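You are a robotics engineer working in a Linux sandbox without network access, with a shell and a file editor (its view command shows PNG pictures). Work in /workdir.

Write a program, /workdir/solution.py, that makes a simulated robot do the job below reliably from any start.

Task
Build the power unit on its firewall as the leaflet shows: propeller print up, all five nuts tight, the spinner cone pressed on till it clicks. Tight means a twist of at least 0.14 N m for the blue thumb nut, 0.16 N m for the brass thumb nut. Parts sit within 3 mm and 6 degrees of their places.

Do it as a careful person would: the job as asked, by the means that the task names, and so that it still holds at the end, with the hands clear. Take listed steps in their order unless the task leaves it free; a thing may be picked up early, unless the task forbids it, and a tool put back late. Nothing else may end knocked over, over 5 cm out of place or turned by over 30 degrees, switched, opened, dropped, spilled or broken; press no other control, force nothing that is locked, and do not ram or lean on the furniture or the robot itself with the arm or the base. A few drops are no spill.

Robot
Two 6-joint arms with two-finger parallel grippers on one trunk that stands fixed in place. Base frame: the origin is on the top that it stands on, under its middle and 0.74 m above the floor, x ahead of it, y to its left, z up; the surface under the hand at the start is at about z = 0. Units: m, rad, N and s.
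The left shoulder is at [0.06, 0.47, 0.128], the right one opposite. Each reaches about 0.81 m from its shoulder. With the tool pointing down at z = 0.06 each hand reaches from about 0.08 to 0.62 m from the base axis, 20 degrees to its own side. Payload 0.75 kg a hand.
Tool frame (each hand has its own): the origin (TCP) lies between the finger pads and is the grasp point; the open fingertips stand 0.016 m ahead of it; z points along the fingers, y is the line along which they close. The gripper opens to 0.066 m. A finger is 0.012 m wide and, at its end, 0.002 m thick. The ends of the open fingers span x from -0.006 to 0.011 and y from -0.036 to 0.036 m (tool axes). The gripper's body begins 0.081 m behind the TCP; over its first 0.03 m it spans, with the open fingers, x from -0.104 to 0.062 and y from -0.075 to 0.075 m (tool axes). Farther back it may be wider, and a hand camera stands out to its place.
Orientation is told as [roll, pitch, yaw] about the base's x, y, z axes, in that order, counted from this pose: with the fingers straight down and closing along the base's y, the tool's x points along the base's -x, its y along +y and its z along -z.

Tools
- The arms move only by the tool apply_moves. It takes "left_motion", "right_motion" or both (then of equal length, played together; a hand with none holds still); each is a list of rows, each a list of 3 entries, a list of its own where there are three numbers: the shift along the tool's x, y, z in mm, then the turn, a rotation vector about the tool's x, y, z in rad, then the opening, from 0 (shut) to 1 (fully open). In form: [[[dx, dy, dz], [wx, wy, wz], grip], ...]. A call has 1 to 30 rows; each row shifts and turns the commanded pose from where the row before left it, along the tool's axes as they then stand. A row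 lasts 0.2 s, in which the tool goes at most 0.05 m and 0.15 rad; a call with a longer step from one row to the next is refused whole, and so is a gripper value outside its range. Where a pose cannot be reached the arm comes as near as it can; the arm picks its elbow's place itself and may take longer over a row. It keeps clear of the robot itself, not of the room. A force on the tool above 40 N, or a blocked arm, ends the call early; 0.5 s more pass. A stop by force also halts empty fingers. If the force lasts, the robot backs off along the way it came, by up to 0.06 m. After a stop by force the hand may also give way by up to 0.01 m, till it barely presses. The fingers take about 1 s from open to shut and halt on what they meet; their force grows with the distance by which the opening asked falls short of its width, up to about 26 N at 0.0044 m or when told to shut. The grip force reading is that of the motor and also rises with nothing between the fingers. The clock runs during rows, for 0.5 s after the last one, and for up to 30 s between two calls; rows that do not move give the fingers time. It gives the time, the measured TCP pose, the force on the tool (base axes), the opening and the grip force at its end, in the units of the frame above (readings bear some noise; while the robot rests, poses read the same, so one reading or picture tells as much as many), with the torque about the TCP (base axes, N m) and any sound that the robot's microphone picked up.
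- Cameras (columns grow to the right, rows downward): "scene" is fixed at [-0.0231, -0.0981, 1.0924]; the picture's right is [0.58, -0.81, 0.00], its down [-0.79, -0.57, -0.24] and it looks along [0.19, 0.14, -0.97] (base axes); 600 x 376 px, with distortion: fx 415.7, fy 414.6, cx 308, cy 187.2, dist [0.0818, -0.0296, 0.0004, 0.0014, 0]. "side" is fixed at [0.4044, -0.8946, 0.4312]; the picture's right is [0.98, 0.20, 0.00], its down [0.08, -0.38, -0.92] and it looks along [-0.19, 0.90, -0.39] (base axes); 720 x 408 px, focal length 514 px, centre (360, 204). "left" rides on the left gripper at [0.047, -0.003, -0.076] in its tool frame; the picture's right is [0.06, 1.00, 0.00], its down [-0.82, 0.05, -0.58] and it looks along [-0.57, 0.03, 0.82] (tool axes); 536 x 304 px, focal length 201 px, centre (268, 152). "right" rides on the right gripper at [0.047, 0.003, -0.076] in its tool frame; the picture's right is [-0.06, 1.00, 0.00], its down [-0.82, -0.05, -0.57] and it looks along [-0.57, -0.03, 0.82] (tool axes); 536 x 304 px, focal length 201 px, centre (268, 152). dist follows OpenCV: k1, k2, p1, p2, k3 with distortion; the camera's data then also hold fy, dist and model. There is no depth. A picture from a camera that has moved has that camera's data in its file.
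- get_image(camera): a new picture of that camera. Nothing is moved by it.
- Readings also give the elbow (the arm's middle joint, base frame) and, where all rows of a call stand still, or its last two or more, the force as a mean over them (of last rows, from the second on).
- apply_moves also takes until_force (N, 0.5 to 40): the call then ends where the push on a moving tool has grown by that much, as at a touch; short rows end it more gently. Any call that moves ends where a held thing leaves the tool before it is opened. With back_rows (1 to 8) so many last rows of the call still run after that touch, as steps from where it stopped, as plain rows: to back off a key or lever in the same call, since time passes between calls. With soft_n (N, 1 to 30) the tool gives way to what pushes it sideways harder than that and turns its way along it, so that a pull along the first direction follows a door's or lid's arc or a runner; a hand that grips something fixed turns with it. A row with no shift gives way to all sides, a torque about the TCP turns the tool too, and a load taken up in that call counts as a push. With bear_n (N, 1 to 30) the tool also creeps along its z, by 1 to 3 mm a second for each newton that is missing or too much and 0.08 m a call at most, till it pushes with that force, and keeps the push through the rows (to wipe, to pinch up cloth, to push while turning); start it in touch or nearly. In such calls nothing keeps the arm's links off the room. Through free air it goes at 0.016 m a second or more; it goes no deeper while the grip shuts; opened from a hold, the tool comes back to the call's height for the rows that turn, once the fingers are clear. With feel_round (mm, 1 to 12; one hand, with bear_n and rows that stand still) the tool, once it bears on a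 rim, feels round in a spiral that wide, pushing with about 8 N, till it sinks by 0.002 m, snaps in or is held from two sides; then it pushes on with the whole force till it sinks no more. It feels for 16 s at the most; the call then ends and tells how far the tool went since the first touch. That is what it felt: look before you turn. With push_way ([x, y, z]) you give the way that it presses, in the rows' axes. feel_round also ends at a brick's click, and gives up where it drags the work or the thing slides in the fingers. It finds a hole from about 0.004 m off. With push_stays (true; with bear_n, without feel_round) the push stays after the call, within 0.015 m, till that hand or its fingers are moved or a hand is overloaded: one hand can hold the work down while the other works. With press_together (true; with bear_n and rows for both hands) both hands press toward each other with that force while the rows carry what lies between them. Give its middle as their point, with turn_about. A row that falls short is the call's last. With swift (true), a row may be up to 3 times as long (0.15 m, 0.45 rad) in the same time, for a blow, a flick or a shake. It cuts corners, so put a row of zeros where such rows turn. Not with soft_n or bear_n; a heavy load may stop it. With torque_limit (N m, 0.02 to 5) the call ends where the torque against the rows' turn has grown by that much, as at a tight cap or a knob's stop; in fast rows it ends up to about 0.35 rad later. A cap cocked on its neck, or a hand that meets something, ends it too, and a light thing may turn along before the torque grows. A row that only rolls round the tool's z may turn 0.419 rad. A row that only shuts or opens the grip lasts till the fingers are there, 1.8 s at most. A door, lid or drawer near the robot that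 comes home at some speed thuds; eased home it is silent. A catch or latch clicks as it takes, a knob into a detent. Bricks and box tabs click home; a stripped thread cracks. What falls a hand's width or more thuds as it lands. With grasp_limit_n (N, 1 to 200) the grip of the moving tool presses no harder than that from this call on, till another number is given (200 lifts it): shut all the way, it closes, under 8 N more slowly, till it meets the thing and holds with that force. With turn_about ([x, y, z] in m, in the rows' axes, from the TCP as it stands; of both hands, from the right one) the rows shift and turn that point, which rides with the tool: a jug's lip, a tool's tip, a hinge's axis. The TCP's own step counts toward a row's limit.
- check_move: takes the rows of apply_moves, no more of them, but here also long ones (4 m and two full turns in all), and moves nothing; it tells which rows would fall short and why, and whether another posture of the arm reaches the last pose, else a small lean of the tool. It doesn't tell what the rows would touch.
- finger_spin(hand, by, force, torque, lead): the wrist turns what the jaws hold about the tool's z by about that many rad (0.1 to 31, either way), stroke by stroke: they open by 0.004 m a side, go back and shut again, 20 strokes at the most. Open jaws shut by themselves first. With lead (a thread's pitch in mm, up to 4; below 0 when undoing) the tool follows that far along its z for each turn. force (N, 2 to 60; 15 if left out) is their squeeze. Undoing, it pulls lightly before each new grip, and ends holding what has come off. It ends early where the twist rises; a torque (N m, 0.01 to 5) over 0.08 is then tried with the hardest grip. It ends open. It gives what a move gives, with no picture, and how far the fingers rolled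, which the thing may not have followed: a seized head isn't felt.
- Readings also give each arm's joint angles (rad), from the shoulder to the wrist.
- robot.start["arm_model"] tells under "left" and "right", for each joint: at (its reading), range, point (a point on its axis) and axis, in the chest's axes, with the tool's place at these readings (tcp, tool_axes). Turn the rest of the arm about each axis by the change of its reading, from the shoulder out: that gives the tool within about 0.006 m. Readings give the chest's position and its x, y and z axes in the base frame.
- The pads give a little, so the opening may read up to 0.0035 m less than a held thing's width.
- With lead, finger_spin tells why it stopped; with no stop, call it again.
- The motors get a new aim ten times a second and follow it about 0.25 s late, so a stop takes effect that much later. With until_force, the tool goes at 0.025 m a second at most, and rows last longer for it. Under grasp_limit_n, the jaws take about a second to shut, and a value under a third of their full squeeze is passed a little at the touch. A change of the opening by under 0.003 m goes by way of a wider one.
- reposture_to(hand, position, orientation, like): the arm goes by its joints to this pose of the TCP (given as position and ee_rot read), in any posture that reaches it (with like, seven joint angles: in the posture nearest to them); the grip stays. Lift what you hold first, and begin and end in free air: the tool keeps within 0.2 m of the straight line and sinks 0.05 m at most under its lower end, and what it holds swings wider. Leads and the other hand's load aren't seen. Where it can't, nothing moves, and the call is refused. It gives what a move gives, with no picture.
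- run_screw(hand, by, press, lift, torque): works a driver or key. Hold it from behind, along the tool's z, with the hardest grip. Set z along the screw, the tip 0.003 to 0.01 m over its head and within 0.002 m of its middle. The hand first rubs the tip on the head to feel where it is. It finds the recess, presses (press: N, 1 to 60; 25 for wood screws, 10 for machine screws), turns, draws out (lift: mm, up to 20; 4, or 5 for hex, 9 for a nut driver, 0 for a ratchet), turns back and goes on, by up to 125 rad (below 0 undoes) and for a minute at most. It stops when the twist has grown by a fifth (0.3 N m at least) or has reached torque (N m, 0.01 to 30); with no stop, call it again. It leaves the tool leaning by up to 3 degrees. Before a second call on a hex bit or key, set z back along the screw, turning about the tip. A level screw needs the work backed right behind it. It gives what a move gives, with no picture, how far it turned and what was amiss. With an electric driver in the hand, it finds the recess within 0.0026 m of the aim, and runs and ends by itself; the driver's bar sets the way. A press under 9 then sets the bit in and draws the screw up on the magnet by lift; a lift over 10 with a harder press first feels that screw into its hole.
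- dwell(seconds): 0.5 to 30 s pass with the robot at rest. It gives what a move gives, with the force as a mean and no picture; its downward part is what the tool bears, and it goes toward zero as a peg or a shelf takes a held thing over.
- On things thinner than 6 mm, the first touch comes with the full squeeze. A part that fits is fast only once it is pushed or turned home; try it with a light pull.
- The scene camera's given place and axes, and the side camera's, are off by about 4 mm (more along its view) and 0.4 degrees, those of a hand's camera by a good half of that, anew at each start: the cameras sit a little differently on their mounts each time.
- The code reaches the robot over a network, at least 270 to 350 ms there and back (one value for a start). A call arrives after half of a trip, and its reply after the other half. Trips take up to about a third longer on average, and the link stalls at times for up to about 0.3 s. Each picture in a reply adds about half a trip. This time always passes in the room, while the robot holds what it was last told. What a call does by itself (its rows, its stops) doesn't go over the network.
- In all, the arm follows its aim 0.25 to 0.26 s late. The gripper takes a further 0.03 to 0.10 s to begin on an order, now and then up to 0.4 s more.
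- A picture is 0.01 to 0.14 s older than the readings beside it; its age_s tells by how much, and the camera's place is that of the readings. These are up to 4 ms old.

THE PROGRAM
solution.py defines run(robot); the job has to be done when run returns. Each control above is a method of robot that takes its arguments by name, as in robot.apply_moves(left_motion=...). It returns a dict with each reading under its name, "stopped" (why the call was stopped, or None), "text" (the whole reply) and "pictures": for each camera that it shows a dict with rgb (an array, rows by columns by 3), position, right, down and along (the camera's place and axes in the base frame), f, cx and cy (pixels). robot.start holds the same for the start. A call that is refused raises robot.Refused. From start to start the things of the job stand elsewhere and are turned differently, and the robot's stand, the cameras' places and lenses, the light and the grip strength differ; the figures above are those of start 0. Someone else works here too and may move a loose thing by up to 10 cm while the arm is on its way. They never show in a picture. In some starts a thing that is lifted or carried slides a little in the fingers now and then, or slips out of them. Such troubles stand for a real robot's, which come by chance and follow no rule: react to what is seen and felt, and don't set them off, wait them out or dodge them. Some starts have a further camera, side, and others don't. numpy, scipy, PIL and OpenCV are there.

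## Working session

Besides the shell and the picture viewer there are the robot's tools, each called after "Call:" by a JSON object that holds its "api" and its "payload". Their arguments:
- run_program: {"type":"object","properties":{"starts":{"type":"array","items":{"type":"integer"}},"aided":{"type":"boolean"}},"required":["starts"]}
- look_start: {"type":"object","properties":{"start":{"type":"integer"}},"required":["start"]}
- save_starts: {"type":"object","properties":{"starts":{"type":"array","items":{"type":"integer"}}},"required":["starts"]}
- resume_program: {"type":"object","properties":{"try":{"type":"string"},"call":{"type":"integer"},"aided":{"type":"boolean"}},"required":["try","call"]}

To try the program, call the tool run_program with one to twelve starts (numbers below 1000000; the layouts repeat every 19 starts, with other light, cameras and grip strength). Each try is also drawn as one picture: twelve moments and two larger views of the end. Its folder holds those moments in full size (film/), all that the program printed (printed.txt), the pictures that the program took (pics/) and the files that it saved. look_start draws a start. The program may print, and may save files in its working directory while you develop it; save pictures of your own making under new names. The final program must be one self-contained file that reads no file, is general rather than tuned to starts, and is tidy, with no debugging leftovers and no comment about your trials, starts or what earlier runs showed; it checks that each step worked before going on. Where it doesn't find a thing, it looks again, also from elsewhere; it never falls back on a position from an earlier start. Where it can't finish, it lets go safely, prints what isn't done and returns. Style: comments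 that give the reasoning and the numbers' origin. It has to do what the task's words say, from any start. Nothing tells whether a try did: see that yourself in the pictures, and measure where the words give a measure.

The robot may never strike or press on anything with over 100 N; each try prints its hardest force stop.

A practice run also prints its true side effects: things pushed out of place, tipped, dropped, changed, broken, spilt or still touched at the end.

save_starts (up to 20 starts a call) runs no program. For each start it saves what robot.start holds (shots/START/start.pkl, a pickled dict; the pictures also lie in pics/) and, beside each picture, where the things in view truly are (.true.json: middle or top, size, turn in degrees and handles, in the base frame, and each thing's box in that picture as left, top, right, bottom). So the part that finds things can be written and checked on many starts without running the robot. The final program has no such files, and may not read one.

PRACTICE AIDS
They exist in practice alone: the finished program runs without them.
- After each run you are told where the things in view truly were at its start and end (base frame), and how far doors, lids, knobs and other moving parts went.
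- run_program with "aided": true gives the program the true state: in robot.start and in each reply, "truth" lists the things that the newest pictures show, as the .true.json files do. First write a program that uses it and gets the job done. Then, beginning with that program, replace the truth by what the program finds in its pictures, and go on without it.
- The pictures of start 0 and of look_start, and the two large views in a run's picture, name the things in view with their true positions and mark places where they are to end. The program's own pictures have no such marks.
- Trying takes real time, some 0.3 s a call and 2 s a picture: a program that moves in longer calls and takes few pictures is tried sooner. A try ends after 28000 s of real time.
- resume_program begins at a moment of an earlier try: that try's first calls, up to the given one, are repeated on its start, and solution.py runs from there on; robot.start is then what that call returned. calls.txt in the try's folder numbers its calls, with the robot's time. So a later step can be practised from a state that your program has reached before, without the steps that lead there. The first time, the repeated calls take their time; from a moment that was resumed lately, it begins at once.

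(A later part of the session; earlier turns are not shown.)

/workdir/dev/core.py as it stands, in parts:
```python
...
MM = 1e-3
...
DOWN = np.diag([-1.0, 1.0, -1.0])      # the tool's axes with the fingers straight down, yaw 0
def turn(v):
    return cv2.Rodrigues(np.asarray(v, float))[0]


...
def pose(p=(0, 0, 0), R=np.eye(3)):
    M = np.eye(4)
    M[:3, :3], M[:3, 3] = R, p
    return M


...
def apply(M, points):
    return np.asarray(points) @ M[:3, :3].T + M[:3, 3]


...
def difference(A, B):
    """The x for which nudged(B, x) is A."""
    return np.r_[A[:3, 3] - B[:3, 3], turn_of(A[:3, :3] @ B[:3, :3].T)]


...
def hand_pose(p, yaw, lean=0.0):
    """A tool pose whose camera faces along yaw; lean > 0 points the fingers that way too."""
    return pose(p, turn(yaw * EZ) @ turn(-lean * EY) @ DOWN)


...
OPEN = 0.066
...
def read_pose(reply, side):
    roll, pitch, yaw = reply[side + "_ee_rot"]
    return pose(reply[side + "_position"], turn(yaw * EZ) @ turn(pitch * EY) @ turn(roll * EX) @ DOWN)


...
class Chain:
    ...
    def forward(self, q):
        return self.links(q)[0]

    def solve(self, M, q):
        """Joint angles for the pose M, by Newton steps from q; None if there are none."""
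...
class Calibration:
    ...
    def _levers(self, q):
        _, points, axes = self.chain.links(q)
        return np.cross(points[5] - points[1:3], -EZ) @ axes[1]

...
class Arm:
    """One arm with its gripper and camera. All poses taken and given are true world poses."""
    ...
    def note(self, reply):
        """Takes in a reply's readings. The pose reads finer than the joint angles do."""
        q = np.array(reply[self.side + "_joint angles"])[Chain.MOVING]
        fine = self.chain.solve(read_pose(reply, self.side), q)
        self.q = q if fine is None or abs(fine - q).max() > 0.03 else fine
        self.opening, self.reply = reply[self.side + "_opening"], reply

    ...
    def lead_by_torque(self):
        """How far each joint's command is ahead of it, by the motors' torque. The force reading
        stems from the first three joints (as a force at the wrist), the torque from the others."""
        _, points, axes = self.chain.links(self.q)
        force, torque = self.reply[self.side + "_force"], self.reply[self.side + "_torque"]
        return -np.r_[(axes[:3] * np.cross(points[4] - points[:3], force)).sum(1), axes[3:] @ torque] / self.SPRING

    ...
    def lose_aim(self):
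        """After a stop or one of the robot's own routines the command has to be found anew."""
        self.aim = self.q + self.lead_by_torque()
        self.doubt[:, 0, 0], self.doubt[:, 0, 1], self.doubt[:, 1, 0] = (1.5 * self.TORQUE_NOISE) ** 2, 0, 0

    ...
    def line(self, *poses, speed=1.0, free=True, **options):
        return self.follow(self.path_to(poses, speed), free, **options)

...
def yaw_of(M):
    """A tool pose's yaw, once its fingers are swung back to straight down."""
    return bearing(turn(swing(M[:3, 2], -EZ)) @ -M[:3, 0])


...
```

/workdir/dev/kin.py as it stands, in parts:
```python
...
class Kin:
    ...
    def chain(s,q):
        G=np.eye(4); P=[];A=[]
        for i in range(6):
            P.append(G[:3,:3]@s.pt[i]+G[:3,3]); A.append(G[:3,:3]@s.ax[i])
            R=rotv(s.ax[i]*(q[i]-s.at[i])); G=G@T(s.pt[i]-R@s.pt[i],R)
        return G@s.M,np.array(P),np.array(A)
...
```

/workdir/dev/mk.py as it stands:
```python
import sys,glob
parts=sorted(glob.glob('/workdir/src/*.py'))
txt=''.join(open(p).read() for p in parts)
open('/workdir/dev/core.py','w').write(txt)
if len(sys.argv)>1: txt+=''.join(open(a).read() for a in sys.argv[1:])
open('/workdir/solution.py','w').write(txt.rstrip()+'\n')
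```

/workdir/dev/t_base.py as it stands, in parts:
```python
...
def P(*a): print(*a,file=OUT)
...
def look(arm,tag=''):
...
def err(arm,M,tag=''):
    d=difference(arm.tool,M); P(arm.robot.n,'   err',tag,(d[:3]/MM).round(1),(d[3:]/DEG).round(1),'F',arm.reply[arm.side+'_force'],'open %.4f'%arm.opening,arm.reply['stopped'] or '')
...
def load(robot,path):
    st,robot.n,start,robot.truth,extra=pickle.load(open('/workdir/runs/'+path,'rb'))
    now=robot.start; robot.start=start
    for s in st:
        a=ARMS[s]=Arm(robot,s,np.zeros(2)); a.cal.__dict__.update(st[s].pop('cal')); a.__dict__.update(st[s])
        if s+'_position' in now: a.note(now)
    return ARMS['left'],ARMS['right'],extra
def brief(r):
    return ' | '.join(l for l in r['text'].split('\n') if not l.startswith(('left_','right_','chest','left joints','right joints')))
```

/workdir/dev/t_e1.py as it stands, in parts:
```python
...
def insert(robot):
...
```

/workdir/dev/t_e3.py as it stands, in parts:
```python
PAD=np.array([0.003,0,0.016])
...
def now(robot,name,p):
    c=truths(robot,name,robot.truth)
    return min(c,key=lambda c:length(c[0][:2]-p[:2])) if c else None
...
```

View /workdir/v/m.png

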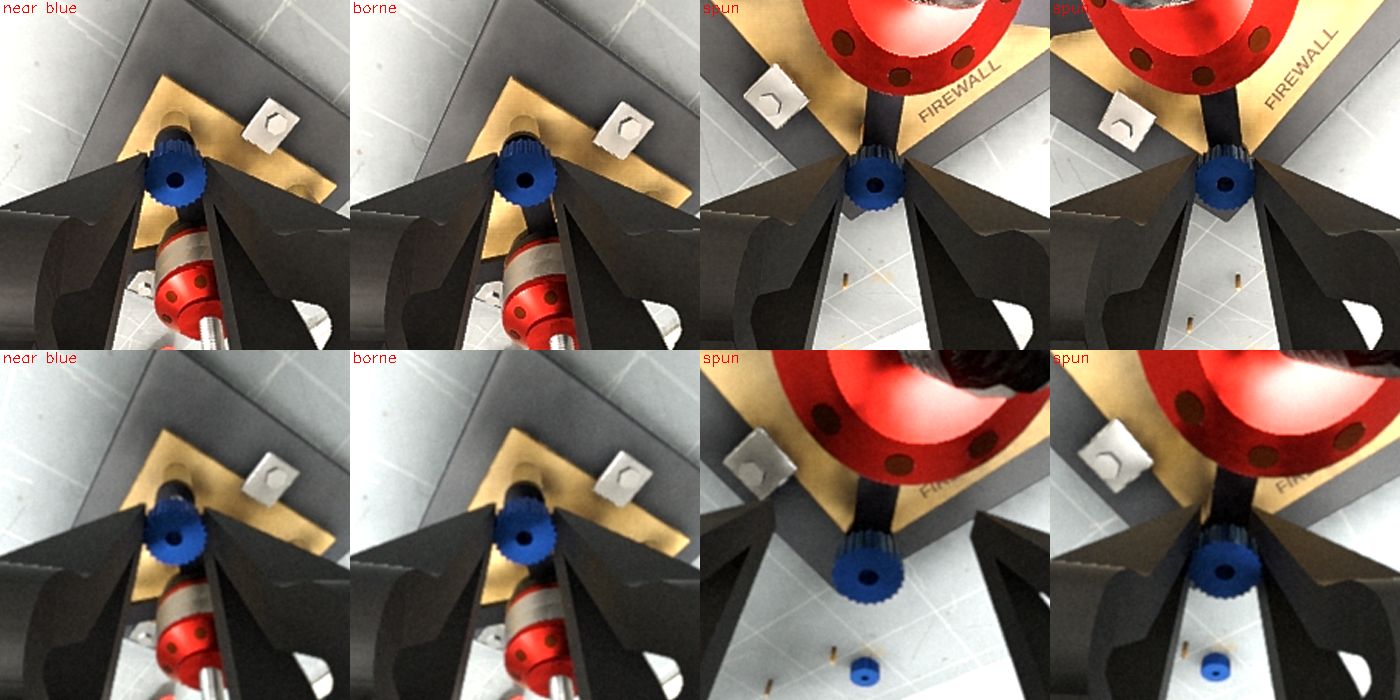

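```bash
cd /workdir && python3 - <<'EOF'
import pickle
for r in ('008_start3','008_start8'):
    st,LOG=pickle.load(open(f'runs/{r}/log.pkl','rb'))
    for n,k,o in LOG[-14:]:
        if n in('apply_moves','finger_spin'): print(n,o['t'],o['left_position'],o['left_joint angles'],[l for l in o['text'].split('\n') if 'allow' in l],o['left_force'],o['left_torque'])
EOF
cat > dev/t_e4.py <<'EOF'
def rows(arm,rr,**k):
    r=arm.robot.apply_moves(**{arm.side+'_motion':[[list(map(float,d)),list(map(float,w)),float(g)] for d,w,g in rr]},**k); arm.note(r); arm.lose_aim(); arm.grip=rr[-1][2]
    P('rows',len(rr),k,brief(r),'open',arm.opening,'tip',(apply(arm.tool,PAD)*1e3).round(1),'roll %.2f'%arm.q[5],'F',r[arm.side+'_force'],'T',r[arm.side+'_torque'])
Z=(0,0,0)
def go(robot):
    L,R,(H,xy)=load(robot,'008_start3/ck_nut.pkl'); arm=L
    def state():
        look(arm,'s'); t=now(robot,'blue',np.r_[xy,0])[1]; P('      nut',t['centre'],t['yaw'],t['tilt'],t['foot_top_z'])
    def at(z,yaw):
        M=hand_pose([0,0,0],yaw); M[:3,3]=np.r_[xy,z]-M[:3,:3]@H[:3,3]; return M
    y0=yaw_of(arm.tool)
    arm.line(at(0.072,y0),speed=0.1,free=False); err(arm,at(0.069,y0)); state()
    arm.line(at(0.064,y0),speed=0.1,free=False); err(arm,at(0.069,y0)); state()
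    rows(arm,[(Z,(0,0,0.35),0)]*4,torque_limit=0.2); state()
    g=0.026/OPEN
    for k in range(5):
        rows(arm,[(Z,Z,g)]); rows(arm,[(Z,(0,0,-0.35),g)]*8,torque_limit=0.2)
        rows(arm,[(Z,Z,0)]); rows(arm,[(Z,(0,0,0.35),0)]*8,torque_limit=0.2); state()
EOF
python3 dev/mk.py dev/t_base.py dev/t_e3.py dev/t_e4.py && python3 -c "import solution"
```

```text
apply_moves 271.7 [0.2889, 0.0228, 0.1098] [1.08, 0.529, 0.0, 1.203, 0.045, 1.395, -0.035] ["left joints allow a turn about the tool's z of: [2.967, -2.967]"] [4.9, -9.4, 1.4] [0.19, 0.03, 0.04]
apply_moves 273.1 [0.2886, 0.023, 0.1066] [1.08, 0.529, 0.0, 1.213, 0.044, 1.382, -0.037] ["left joints allow a turn about the tool's z of: [2.967, -2.967]"] [2.7, -3.9, 1.2] [0.15, 0.12, -0.02]
apply_moves 274.6 [0.2884, 0.0221, 0.1002] [1.08, 0.534, 0.0, 1.225, 0.045, 1.363, -0.037] ["left joints allow a turn about the tool's z of: [2.967, -2.967]"] [-1.3, 2.5, 2.5] [-0.12, -0.1, 0.04]
apply_moves 276.9 [0.2891, 0.0227, 0.0918] [1.08, 0.546, 0.0, 1.234, 0.044, 1.351, -0.037] ["left joints allow a turn about the tool's z of: [2.967, -2.967]"] [1.1, -2.3, 2.4] [0.15, 0.01, 0.0]
finger_spin 307.3 [0.2869, 0.0263, 0.0905] [1.082, 0.534, 0.0, 1.257, 0.038, 1.342, -2.819] [] [1.2, -1.8, 0.5] [-0.07, -0.12, 0.03]
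finger_spin 343.2 [0.2867, 0.0265, 0.0906] [1.089, 0.534, 0.0, 1.257, 0.023, 1.346, -3.061] [] [-0.3, 5.0, -0.2] [-0.16, -0.11, 0.01]
apply_moves 289.6 [0.2894, 0.0261, 0.1004] [1.084, 0.534, 0.0, 1.225, 0.024, 1.379, -0.052] ["left joints allow a turn about the tool's z of: [2.967, -2.967]"] [4.8, -8.2, 2.0] [0.22, 0.04, 0.04]
apply_moves 291.1 [0.2895, 0.0264, 0.0977] [1.084, 0.534, 0.0, 1.236, 0.024, 1.367, -0.052] ["left joints allow a turn about the tool's z of: [2.967, -2.967]"] [3.4, -5.6, 1.0] [0.19, 0.03, -0.02]
apply_moves 292.6 [0.2884, 0.0252, 0.0975] [1.084, 0.532, 0.0, 1.236, 0.033, 1.363, -0.052] ["left joints allow a turn about the tool's z of: [2.967, -2.967]"] [1.6, -3.6, 0.0] [0.14, -0.02, 0.01]
apply_moves 295.0 [0.2891, 0.0247, 0.0928] [1.082, 0.531, 0.0, 1.257, 0.033, 1.332, -0.052] ["left joints allow a turn about the tool's z of: [2.967, -2.967]"] [3.4, -4.7, 12.6] [0.37, 0.16, 0.03]
finger_spin 360.0 [0.2894, 0.0248, 0.0685] [1.087, 0.562, 0.0, 1.285, 0.021, 1.286, -2.791] [] [-2.5, 3.2, 1.0] [0.09, 0.01, 0.02]
finger_spin 387.7 [0.2889, 0.027, 0.0687] [1.086, 0.564, 0.0, 1.281, 0.021, 1.3, -2.779] [] [3.1, -6.5, 4.1] [0.19, 0.14, 0.04]
```

Call:
{"api": "resume_program", "payload": {"try": "008_start3", "call": 158, "aided": true}}

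```text
start 3: the program ran to its end; ended at 322 s after 31 calls; force stops 0; side effects: power nut is still touched; picture: runs/009_start3/film.png
truly, at the start (base frame, m): motor spacer middle [0.146, 0.159, 0.025], turned -66.0 degrees; motor spacer middle [0.297, 0.387, 0.025], turned -163.0 degrees; motor spacer middle [0.167, 0.265, 0.025], turned 176.0 degrees; motor spacer middle [0.428, 0.323, 0.025], turned -157.0 degrees; electric motor middle [0.177, -0.007, 0.051], turned 11.0 degrees; spinner backplate middle [0.217, -0.16, 0.024], turned -90.0 degrees; wooden propeller middle [0.397, -0.27, 0.028], turned -84.0 degrees; propeller washer middle [0.217, -0.245, 0.024], turned -90.0 degrees; blue thumb nut middle [0.356, 0.124, 0.018], turned -73.0 degrees; blue thumb nut middle [0.274, 0.184, 0.018], turned 8.0 degrees; blue thumb nut middle [0.232, 0.357, 0.018], turned -74.0 degrees; blue thumb nut middle [0.467, 0.175, 0.018], turned -70.0 degrees; brass thumb nut middle [0.262, -0.269, 0.018], turned 96.0 degrees; spinner cone middle [0.217, -0.426, 0.04], turned -127.0 degrees; firewall stand middle [0.327, -0.01, 0.044], turned -90.0 degrees; power unit project board middle [0.307, -0.01, 0.014], turned -90.0 degrees
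truly, at the end (base frame, m): motor spacer middle [0.29, -0.048, 0.047], turned -56.0 degrees; motor spacer middle [0.364, 0.027, 0.047], turned 159.0 degrees; motor spacer middle [0.364, -0.048, 0.047], turned 179.0 degrees; motor spacer middle [0.29, 0.026, 0.047], turned 162.0 degrees; electric motor middle [0.327, -0.011, 0.098], turned 0.0 degrees; spinner backplate middle [0.217, -0.16, 0.024], turned -90.0 degrees; wooden propeller middle [0.397, -0.27, 0.028], turned -84.0 degrees; propeller washer middle [0.217, -0.245, 0.024], turned -90.0 degrees; blue thumb nut middle [0.29, 0.027, 0.072], turned 115.0 degrees; blue thumb nut middle [0.274, 0.184, 0.018], turned 8.0 degrees; blue thumb nut middle [0.232, 0.357, 0.018], turned -74.0 degrees; blue thumb nut middle [0.467, 0.175, 0.018], turned -70.0 degrees; brass thumb nut middle [0.262, -0.269, 0.018], turned 96.0 degrees; spinner cone middle [0.217, -0.426, 0.04], turned -127.0 degrees; firewall stand middle [0.327, -0.01, 0.044], turned -90.0 degrees; power unit project board middle [0.307, -0.01, 0.014], turned -90.0 degrees
```

```bash
cd /workdir; grep -v ' look ' runs/009_start3/out.txt | sed 's/  */ /g' | cut -c1-300
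```

```text
159 err [-0. -0.1 3.7] [ 0.1 -0.1 -0. ] F [2.5, -4.7, 2.9] open 0.0180 
 nut [0.289, 0.027, 0.078] -86.0 0 [0.072, 0.084]
161 err [ 0.5 -0.2 -1.2] [ 0.2 -0.3 -0.1] F [3.4, -3.8, 14.1] open 0.0180 
 nut [0.29, 0.027, 0.074] -86.0 0 [0.068, 0.08]
rows 4 {'torque_limit': 0.2} t: 280.8 open 0.018 tip [-36.4 36.6 71.5] roll -1.41 F [-2.8, 2.8, 12.9] T [0.01, -0.02, 0.09]
 nut [0.29, 0.027, 0.074] -165.0 0 [0.068, 0.08]
rows 1 {} t: 282.6 open 0.026 tip [-34.8 35.6 68.5] roll -1.43 F [2.1, -2.1, 4.0] T [0.18, 0.16, 0.0]
rows 8 {'torque_limit': 0.2} t: 285.0 open 0.026 tip [-40.2 33.8 65.6] roll 1.35 F [-2.6, 4.1, 1.9] T [-0.09, -0.12, -0.06]
rows 1 {} t: 286.7 open 0.0182 tip [-40.3 35.2 65.5] roll 1.36 F [-2.8, 4.4, 4.9] T [0.02, -0.07, 0.0]
rows 8 {'torque_limit': 0.2} t: 289.1 open 0.0182 tip [-33.2 39.1 65.1] roll -1.42 F [-0.6, 3.3, 4.3] T [0.14, 0.11, 0.04]
 nut [0.29, 0.027, 0.073] 34.0 0 [0.067, 0.079]
rows 1 {} t: 290.9 open 0.0262 tip [-33.9 38.4 64.9] roll -1.42 F [-1.8, 4.1, 0.7] T [0.16, 0.06, 0.07]
rows 8 {'torque_limit': 0.2} t: 293.3 open 0.0262 tip [-39.5 35. 64.7] roll 1.35 F [-1.0, 2.5, 0.8] T [0.13, 0.0, 0.0]
rows 1 {} t: 294.6 open 0.018 tip [-39.8 35.5 64.5] roll 1.37 F [-5.1, 10.8, -0.4] T [-0.32, -0.09, 0.07]
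rows 8 {'torque_limit': 0.2} t: 297.0 open 0.018 tip [-33.8 38.5 64.1] roll -1.42 F [-2.6, 4.5, -1.0] T [0.04, 0.06, 0.03]
 nut [0.29, 0.027, 0.073] -127.0 0 [0.067, 0.079]
rows 1 {} t: 299.2 open 0.026 tip [-33.9 38.3 64. ] roll -1.43 F [-1.0, 4.0, 0.3] T [0.14, 0.07, 0.03]
rows 8 {'torque_limit': 0.2} t: 301.6 open 0.026 tip [-39.3 35.1 63.7] roll 1.36 F [-1.7, 1.7, 0.8] T [0.12, 0.03, 0.01]
rows 1 {} t: 302.9 open 0.0182 tip [-39.5 35.8 63.6] roll 1.37 F [0.2, 1.4, 4.6] T [0.15, 0.01, 0.01]
rows 8 {'torque_limit': 0.2} t: 305.4 open 0.0182 tip [-34.1 38.5 63.4] roll -1.42 F [-2.9, 7.1, -0.3] T [-0.04, -0.02, 0.07]
 nut [0.29, 0.027, 0.073] 72.0 0 [0.067, 0.079]
rows 1 {} t: 307.1 open 0.0262 tip [-34.1 38.4 63.5] roll -1.43 F [-3.5, 7.4, -1.2] T [-0.05, -0.03, 0.03]
rows 8 {'torque_limit': 0.2} t: 309.5 open 0.0262 tip [-39.7 34.7 63.6] roll 1.36 F [-5.7, 8.9, -1.8] T [-0.09, -0.12, 0.0]
rows 1 {} t: 310.7 open 0.0182 tip [-39.9 35.5 63.2] roll 1.36 F [-0.2, 0.3, 5.4] T [0.2, 0.07, -0.03]
rows 8 {'torque_limit': 0.2} t: 313.2 open 0.018 tip [-33.8 39.1 62.8] roll -1.42 F [-2.9, 4.9, 1.0] T [0.2, 0.16, 0.06]
 nut [0.29, 0.027, 0.072] -86.0 0 [0.066, 0.078]
rows 1 {} t: 315.0 open 0.026 tip [-33.8 39. 63.2] roll -1.43 F [-3.8, 9.6, -1.4] T [-0.08, -0.07, 0.0]
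rows 8 {'torque_limit': 0.2} t: 317.4 open 0.026 tip [-40.2 33.7 63. ] roll 1.35 F [1.2, -3.2, 3.6] T [0.21, 0.05, -0.03]
rows 1 {} t: 318.6 open 0.0177 tip [-43.1 34.5 62.3] roll 1.36 F [-3.6, 3.2, 4.8] T [-0.2, 0.01, -0.04]
rows 8 {'torque_limit': 0.2} t: 321.8 | stopped in row 8 (left hand): the torque grew by the amount asked; the commanded pose is now the measured one open 0.0158 tip [-27.8 44.5 61.9] roll -1.34 F [-2.3, 3.7, -1.1] T [-0.33, -0.18, -0.1]
 nut [0.29, 0.027, 0.072] 115.0 0 [0.066, 0.078]
```

```bash
cd /workdir && cat > dev/b4.py <<'EOF'
import sys,glob; sys.path.insert(0,'/workdir/dev')
from core import *
import pickle
np.set_printoptions(precision=1,suppress=True,linewidth=220)
class R: pass
D=[]
for f in sorted(glob.glob('runs/00[4578]_*/log.pkl')):
    st,LOG=pickle.load(open(f,'rb')); r=R(); r.start=st
    for side in('left','right'):
        a=Arm(r,side,np.zeros(2)); M=read_pose(st,side); M[:3,:3]=DOWN; ok=True
        for n,k,o in LOG:
            if n in('reposture_to','finger_spin') or (n=='apply_moves' and len(k)>1): break
            if n=='apply_moves' and side+'_motion' in k:
                if o['stopped'] or 'out of reach' in o['text']: break
                q0=a.q; Ms=[M]
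                for d,w,g in k[side+'_motion']: M=M@pose(np.array(d)*MM,turn(w)); Ms.append(M)
                a.note(o); c=a.chain.solve(M,a.q); c0=a.chain.solve(Ms[max(0,len(Ms)-7)],a.q)
                if c is None or c0 is None: continue
                way=np.sign(c-c0)*(abs(c-c0)>0.004)*((a.q-q0)*np.sign(c-c0)>0.004)
                r2=dict(o); 
                if side+'_mean force' in o: a.reply=dict(o); a.reply[side+'_force']=o[side+'_mean force']
                lev=a.cal._levers(a.q)
                D.append((f,side,way,a.lead_by_torque()*1e3,(c-a.q)*1e3,lev,abs(a.opening-0.041)<0.0005 and o[side+'_grasp_force']>20,side+'_mean force' in o))
way=np.array([d[2] for d in D]); tq=np.array([d[3] for d in D]); lev=np.array([d[5] for d in D]); motor=np.array([d[6] for d in D]); e=np.array([d[4] for d in D])
print(len(D),np.mean([d[7] for d in D]),lev.min(0),lev.max(0))
for j in range(6):
    for s in (1,-1):
        m=(way[:,j]==s)&~motor
        A=np.c_[np.ones(m.sum()),lev[m,min(max(j-1,0),1)]]
        x=np.linalg.lstsq(A,tq[m,j],rcond=None)[0]; res=tq[m,j]-A@x
        mm=(way[:,j]==s)&motor
        print(j,s,m.sum(),'mean %.1f sd %.1f'%(tq[m,j].mean(),tq[m,j].std()),x,'res %.1f'%res.std(),'motor',(tq[mm,j]-np.c_[np.ones(mm.sum()),lev[mm,min(max(j-1,0),1)]]@x)[:8])
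keys=sorted({d[:2] for d in D})
for k in keys:
    m=np.array([d[:2]==k for d in D])&~motor
    if m.sum()<15: continue
    print(k[0][5:-8],k[1],[ (round(np.mean((tq[:,1]/ (abs(lev[:,0])+0.1))[m&(way[:,1]==s)]),0)) for s in(1,-1)],[ round(np.mean(tq[m&(way[:,j]==s),j]),0) for j in (0,2,3,4,5) for s in(1,-1)],'e-tq sd',np.std((e-tq)[m],0))
EOF
python3 dev/b4.py 2>/dev/null| sed 's/  */ /g;s/np.float64//g;s/[()]//g'
```

```text
510 0.10588235294117647 [0.1 0.2] [0.6 0.3]
0 1 114 mean 0.8 sd 1.2 [0.7 0.2] res 1.2 motor []
0 -1 104 mean -0.8 sd 1.1 [-0.6 -0.5] res 1.1 motor [-2.2]
1 1 175 mean 13.6 sd 9.7 [ 4. 23.9] res 9.3 motor [-13.8]
1 -1 175 mean -19.1 sd 5.4 [ -6.2 -39.7] res 3.5 motor [-15.2]
2 1 260 mean 5.8 sd 3.8 [ 15.5 -33.5] res 3.7 motor [-3.7 -4.7 -6.5 -3.1 6.9]
2 -1 132 mean -7.9 sd 2.5 [-8.9 3.6] res 2.5 motor [-2.6 -3.3 -1.6]
3 1 78 mean 0.5 sd 0.4 [ 1.5 -3.4] res 0.4 motor [-1.]
3 -1 83 mean -0.4 sd 0.4 [-0.8 1.3] res 0.4 motor []
4 1 155 mean 3.5 sd 1.2 [2.6 3.1] res 1.2 motor [1. 1.6]
4 -1 205 mean -3.4 sd 1.8 [-6.1 9.5] res 1.8 motor [-1.3 -0.5 4.1 0.6 -5.8]
5 1 110 mean 0.7 sd 1.9 [-6.9 25.7] res 1.9 motor [-0.5]
5 -1 127 mean -1.1 sd 1.7 [ 6.4 -25.8] res 1.6 motor [3.6]
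004_start0 left [18.0, -41.0] [1.0, -1.0, 6.0, -8.0, 0.0, -0.0, 3.0, -4.0, 1.0, -2.0] e-tq sd [2.3 8.5 4.5 3. 4. 4.3]
004_start0 right [23.0, -49.0] [1.0, -0.0, 6.0, -9.0, 0.0, -0.0, 4.0, -3.0, 2.0, -1.0] e-tq sd [3.6 7.4 5.7 4.1 4.4 5.9]
004_start5 left [15.0, -40.0] [1.0, -1.0, 4.0, -6.0, 1.0, -0.0, 3.0, -4.0, 1.0, -2.0] e-tq sd [ 3.8 14.5 18.7 4.2 9.4 6.5]
005_start1 left [20.0, -47.0] [1.0, -1.0, 5.0, -7.0, 1.0, -1.0, 2.0, -3.0, 1.0, -1.0] e-tq sd [2.1 6.3 4.6 3.2 3.8 3.7]
005_start20 right [21.0, -39.0] [0.0, -1.0, 6.0, -9.0, 0.0, -0.0, 3.0, -3.0, -0.0, -2.0] e-tq sd [ 3.1 5.4 3.5 21.9 4.6 23.1]
005_start39 left [28.0, -47.0] [1.0, -1.0, 6.0, -8.0, 1.0, -0.0, 3.0, -2.0, -0.0, -0.0] e-tq sd [ 4.5 10.2 5.7 4.6 4.3 6.4]
007_start3 left [31.0, -46.0] [2.0, -1.0, 6.0, -9.0, 0.0, -0.0, 4.0, -4.0, 1.0, -2.0] e-tq sd [ 3.6 12.4 7.1 4.5 4. 5.8]
007_start8 left [38.0, -49.0] [0.0, 0.0, 7.0, -9.0, 0.0, -1.0, 4.0, -4.0, -1.0, 0.0] e-tq sd [ 3.7 13.4 6.9 4. 5.3 5.3]
008_start3 left [29.0, -45.0] [1.0, -1.0, 5.0, -8.0, 0.0, -1.0, 4.0, -3.0, 1.0, -1.0] e-tq sd [ 3.1 12.3 8. 5.2 5.4 6. ]
008_start3 right [24.0, -46.0] [1.0, -1.0, 5.0, -2.0, 0.0, 0.0, 4.0, -4.0, 1.0, -1.0] e-tq sd [ 3.2 12.2 21.4 3.9 12.9 4.7]
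008_start8 left [38.0, -49.0] [-0.0, -1.0, 7.0, -8.0, 0.0, -0.0, 4.0, -4.0, -0.0, -0.0] e-tq sd [ 3.4 14.7 9.4 3.5 6.4 5.5]
```

```bash
cd /workdir && cat > dev/b5.py <<'EOF'
import sys,glob; sys.path.insert(0,'/workdir/dev')
from core import *
import pickle
np.set_printoptions(precision=0,suppress=True,linewidth=220)
class R: pass
st,LOG=pickle.load(open('runs/008_start8/log.pkl','rb')); r=R(); r.start=st; side='left'
a=Arm(r,side,np.zeros(2)); M=read_pose(st,side); M[:3,:3]=DOWN; i=0
for n,k,o in LOG:
    if n=='apply_moves' and len(k)>1: break
    if n=='apply_moves' and side+'_motion' in k:
        for d,w,g in k[side+'_motion']: M=M@pose(np.array(d)*MM,turn(w))
        q0=a.q; a.note(o); c=a.chain.solve(M,a.q); i+=1
        qe=a.q+a.lead_by_torque(); X=difference(a.chain.forward(qe),M)
        if i<45: print(len(k[side+'_motion']),'g%.1f'%g,'r%.2f'%a.cal._levers(a.q)[0],'dq',(a.q-q0)[:3]*1e3,'e',(c-a.q)*1e3,'tq',a.lead_by_torque()[:3]*1e3,'X',X*1e3)
EOF
python3 dev/b5.py | sed 's/  */ /g;s/\. / /g;s/\.]/]/g'
```

```text
12 g1.0 r0.25 dq [-290 -480 450] e [ -3 -20 19 -1 -12 -2] tq [ 1 -19 6] X [-1 -0 4 2 5 -3]
12 g1.0 r0.43 dq [ 383 589 -552] e [ 2 7 -2 2 -7 1] tq [ 0 10 -7] X [1 2 0 9 2 4]
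13 g1.0 r0.44 dq [27 66 37] e [ 2 -1 18 4 -22 -8] tq [ 0 19 3] X [ 1 0 -5 21 10 8]
10 g1.0 r0.36 dq [-130 -249 325] e [ -0 -24 12 -2 -7 2] tq [ -1 -17 2] X [ 0 -1 0 6 7 -1]
19 g1.0 r0.37 dq [-73 -57 75] e [ -4 -23 12 -4 -17 2] tq [ -1 -19 6] X [-1 -1 -0 6 9 -5]
9 g1.0 r0.32 dq [ 134 -132 121] e [ -4 -20 11 3 -7 -5] tq [ -1 -18 6] X [-0 0 1 7 2 3]
12 g1.0 r0.25 dq [-345 -215 -2] e [ -2 -19 6 0 -5 -3] tq [ -0 -21 -2] X [-1 0 3 -1 -0 1]
10 g1.0 r0.17 dq [ -54 -290 465] e [ 1 -19 18 -4 -10 4] tq [ 1 -10 7] X [ 1 -2 2 -1 5 -5]
1 g0.5 r0.17 dq [-0 -0 1] e [ 1 -19 17 -4 -9 4] tq [-0 -6 6] X [ 2 -1 1 0 8 -2]
9 g0.5 r0.17 dq [ 8 122 270] e [ 1 15 12 -4 -15 2] tq [1 7 7] X [-0 -1 3 -4 -1 0]
5 g0.5 r0.17 dq [ 5 70 57] e [ -4 17 12 -4 -17 1] tq [0 8 6] X [-0 -1 3 -3 -0 -5]
4 g0.5 r0.17 dq [-3 23 13] e [ -3 20 15 -3 -22 5] tq [-1 11 7] X [-0 -1 3 -2 2 -7]
1 g0.0 r0.17 dq [-0 1 1] e [ -3 19 15 -3 -20 5] tq [-0 15 13] X [-2 0 1 3 11 -9]
6 g0.0 r0.16 dq [ -2 -89 -60] e [-2 -6 -2 -2 -8 6] tq [ -1 -16 -9] X [-0 -1 3 -4 -3 -8]
10 g0.0 r0.16 dq [ 3 -142 -330] e [-2 -4 -3 -1 -7 1] tq [ 0 -12 -8] X [-1 0 3 -1 -2 -2]
17 g0.0 r0.54 dq [ 418 1375 -1447] e [ 2 -10 27 -0 -27 -2] tq [-2 13 -6] X [ 2 1 -2 17 11 5]
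4 g0.0 r0.54 dq [ 2 -0 66] e [ 2 -35 20 3 -20 3] tq [ 0 -15 5] X [ 1 1 -6 20 9 -2]
4 g0.0 r0.54 dq [ 2 0 10] e [ -1 -37 24 3 -20 1] tq [ 2 -14 5] X [-1 -1 -7 18 9 -4]
4 g0.0 r0.54 dq [-1 -1 11] e [ -3 -38 22 10 -21 -3] tq [ -0 -30 -8] X [ 1 -0 5 8 -4 2]
3 g0.0 r0.54 dq [-1 -1 35] e [ -3 -31 19 8 -17 -4] tq [ 5 -15 2] X [-2 -2 -4 15 2 -2]
7 g0.0 r0.54 dq [-4 11 60] e [ 0 -5 32 -0 -33 -3] tq [ 1 33 10] X [ -2 2 -14 35 26 2]
1 g0.5 r0.54 dq [0 2 2] e [ 0 -7 30 -0 -30 -0] tq [ 1 20 4] X [-0 0 -7 21 16 -4]
7 g0.5 r0.54 dq [ 1 -1 -115] e [ -2 -44 7 3 -10 1] tq [ 0 -25 -6] X [-1 -0 -7 17 9 -3]
15 g0.5 r0.21 dq [ 190 -1206 1333] e [-11 -19 12 2 -3 -12] tq [ 0 -15 6] X [-2 -1 1 6 0 1]
1 g0.5 r0.21 dq [-1 -4 -0] e [ -9 -15 12 3 -6 -13] tq [ -0 -15 6] X [-1 -0 2 5 -1 1]
9 g0.5 r0.21 dq [-19 128 235] e [ -2 15 13 3 -18 -3] tq [-1 10 7] X [ 0 0 3 3 -1 3]
6 g0.5 r0.21 dq [ 6 68 52] e [ -4 18 12 3 -21 -4] tq [ 0 12 6] X [-1 0 3 5 -0 -4]
4 g0.5 r0.21 dq [-2 22 16] e [ -3 21 10 5 -23 -3] tq [ 0 11 7] X [-1 1 3 5 -0 1]
1 g0.0 r0.21 dq [ 0 2 -0] e [ -3 19 10 5 -23 -3] tq [ 1 22 13] X [-2 5 -1 24 7 -7]
6 g0.0 r0.21 dq [ -2 -74 -56] e [ -0 -10 0 5 -14 -2] tq [ 1 -18 -10] X [ 1 -0 4 3 -4 -8]
10 g0.0 r0.21 dq [ 1 -154 -302] e [ 1 -12 -0 3 -10 3] tq [ 0 -18 -9] X [ 0 1 4 0 -3 -1]
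14 g0.0 r0.50 dq [ -46 1017 -1014] e [-5 3 2 4 -9 1] tq [-2 7 -9] X [-0 -0 1 8 -1 -3]
4 g0.0 r0.50 dq [-1 2 21] e [ -5 -18 21 7 -25 1] tq [-0 0 7] X [-1 0 -5 24 6 -5]
3 g0.0 r0.50 dq [-1 0 21] e [ -3 -11 16 6 -22 1] tq [-0 4 7] X [-1 1 -5 22 6 -5]
3 g0.0 r0.50 dq [-2 7 10] e [ -1 -0 13 3 -17 2] tq [-1 15 3] X [ 0 1 -5 18 7 -1]
4 g0.0 r0.50 dq [ 0 4 29] e [ 1 4 9 0 -10 3] tq [ 2 14 7] X [-1 0 -4 12 6 -4]
8 g0.0 r0.50 dq [ 1 25 64] e [ -1 10 5 3 -12 3] tq [-1 55 21] X [ -4 9 -27 61 29 -5]
1 g0.5 r0.50 dq [-0 1 -1] e [ -1 8 6 1 -13 4] tq [ 1 16 6] X [-2 2 -4 15 7 -7]
7 g0.5 r0.50 dq [ 1 -31 -90] e [ -2 -35 -8 3 -3 -2] tq [ 0 -29 -10] X [-1 1 -2 11 3 -1]
13 g0.5 r0.21 dq [ -162 -1088 1070] e [-10 -11 14 5 -11 -9] tq [ -1 -17 7] X [-2 0 3 3 1 1]
1 g0.5 r0.21 dq [-3 -3 1] e [ -8 -8 13 2 -12 -7] tq [ -1 -18 3] X [-2 0 5 -3 -3 -3]
9 g0.5 r0.22 dq [ -5 160 239] e [ -5 10 15 2 -20 -3] tq [ 1 11 7] X [-1 -1 1 7 5 -4]
6 g0.5 r0.22 dq [ 1 58 56] e [ -5 24 14 1 -29 -1] tq [-1 9 8] X [-1 0 4 1 3 -0]
4 g0.5 r0.22 dq [-6 24 17] e [ -1 29 11 -4 -27 2] tq [-1 45 21] X [-6 7 -7 34 30 -3]
```

```bash
cd /workdir && grep -v ' look ' runs/008_start8/out.txt | grep -B9 -A3 felt | sed 's/  */ /g' | cut -c1-330 | head -40
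```

```text
76 err grasp [0.3 0. 2.1] [-0.5 -0.1 0.1] F [-2.7, 2.6, 18.3] open 0.0346 
77 err shut [2.4 1.6 1.2] [-0. -0.6 0. ] F [1.2, 2.6, 9.9] open 0.0118 
held spacer [ 6.13220202 0. 27.7987941 ] force 32.2
81 err [-1.7 0.5 -2.8] [0.2 0.2 0.2] F [-4.6, 6.7, -2.1] open 0.0118 
83 err z0.012 [-1.1 0.2 -0.1] [ 0.2 0.1 -0.3] F [0.5, -2.8, 3.4] open 0.0118 
84 err z0.007 [-0.7 0.2 -2.3] [ 0.4 0.2 -0.1] F [6.3, -8.7, 1.8] open 0.0118 
85 err z0.004 [-0.2 -0.1 0.6] [ 0.2 0.1 -0. ] F [4.0, -8.2, 1.7] open 0.0118 
87 err z0.067 [ 1. -0.9 6.3] [-0.6 -0.4 -0. ] F [6.7, -11.6, 11.0] open 0.0118 
t: 169.9 | the left tool went since the first touch: [0.0002, -0.0004, -0.0053] | stopped in row 3 (left hand): it sank and bears again, or is held from two sides; the commanded pose is now the measured one
89 err felt [ 1.3 -1.6 -4.3] [-1.2 -0.7 -0.3] F [4.1, -6.9, 4.9] open 0.0118 stopped in row 3 (left hand): it sank and bears again, or is held from two sides; the commanded pose is now the measured one
90 err z0.034 [ 1.5 -2.2 27.2] [-1.7 -1.3 0.1] F [-4.4, 8.3, 13.2] open 0.0118 
t: 181.0 | the left tool went since the first touch: [0.0005, -0.0009, -0.029] | stopped in row 3 (left hand): it sank and bears again, or is held from two sides; the commanded pose is now the measured one
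92 err felt [ 2. -3. -2.7] [ 0.1 -0.2 0. ] F [-0.5, 1.4, 2.0] open 0.0118 stopped in row 3 (left hand): it sank and bears again, or is held from two sides; the commanded pose is now the measured one
spacer (array([ 0.038, -0.038, 0.047]), {'name': 'motor spacer', 'centre': [0.365, -0.048, 0.047], 'size': [0.013, 0.013, 0.025], 'yaw': 89.0, 'tilt': 0, 'foot_top_z': [0.034, 0.059]})
97 err [-0.3 3.8 -2.6] [ 0.6 -0.1 0.2] F [3.1, -11.6, 0.9] open 0.0298 
102 err grasp [ 0.8 -0.2 0.2] [-0.3 -0.3 -0.1] F [-0.6, -2.5, 2.9] open 0.0346 
```

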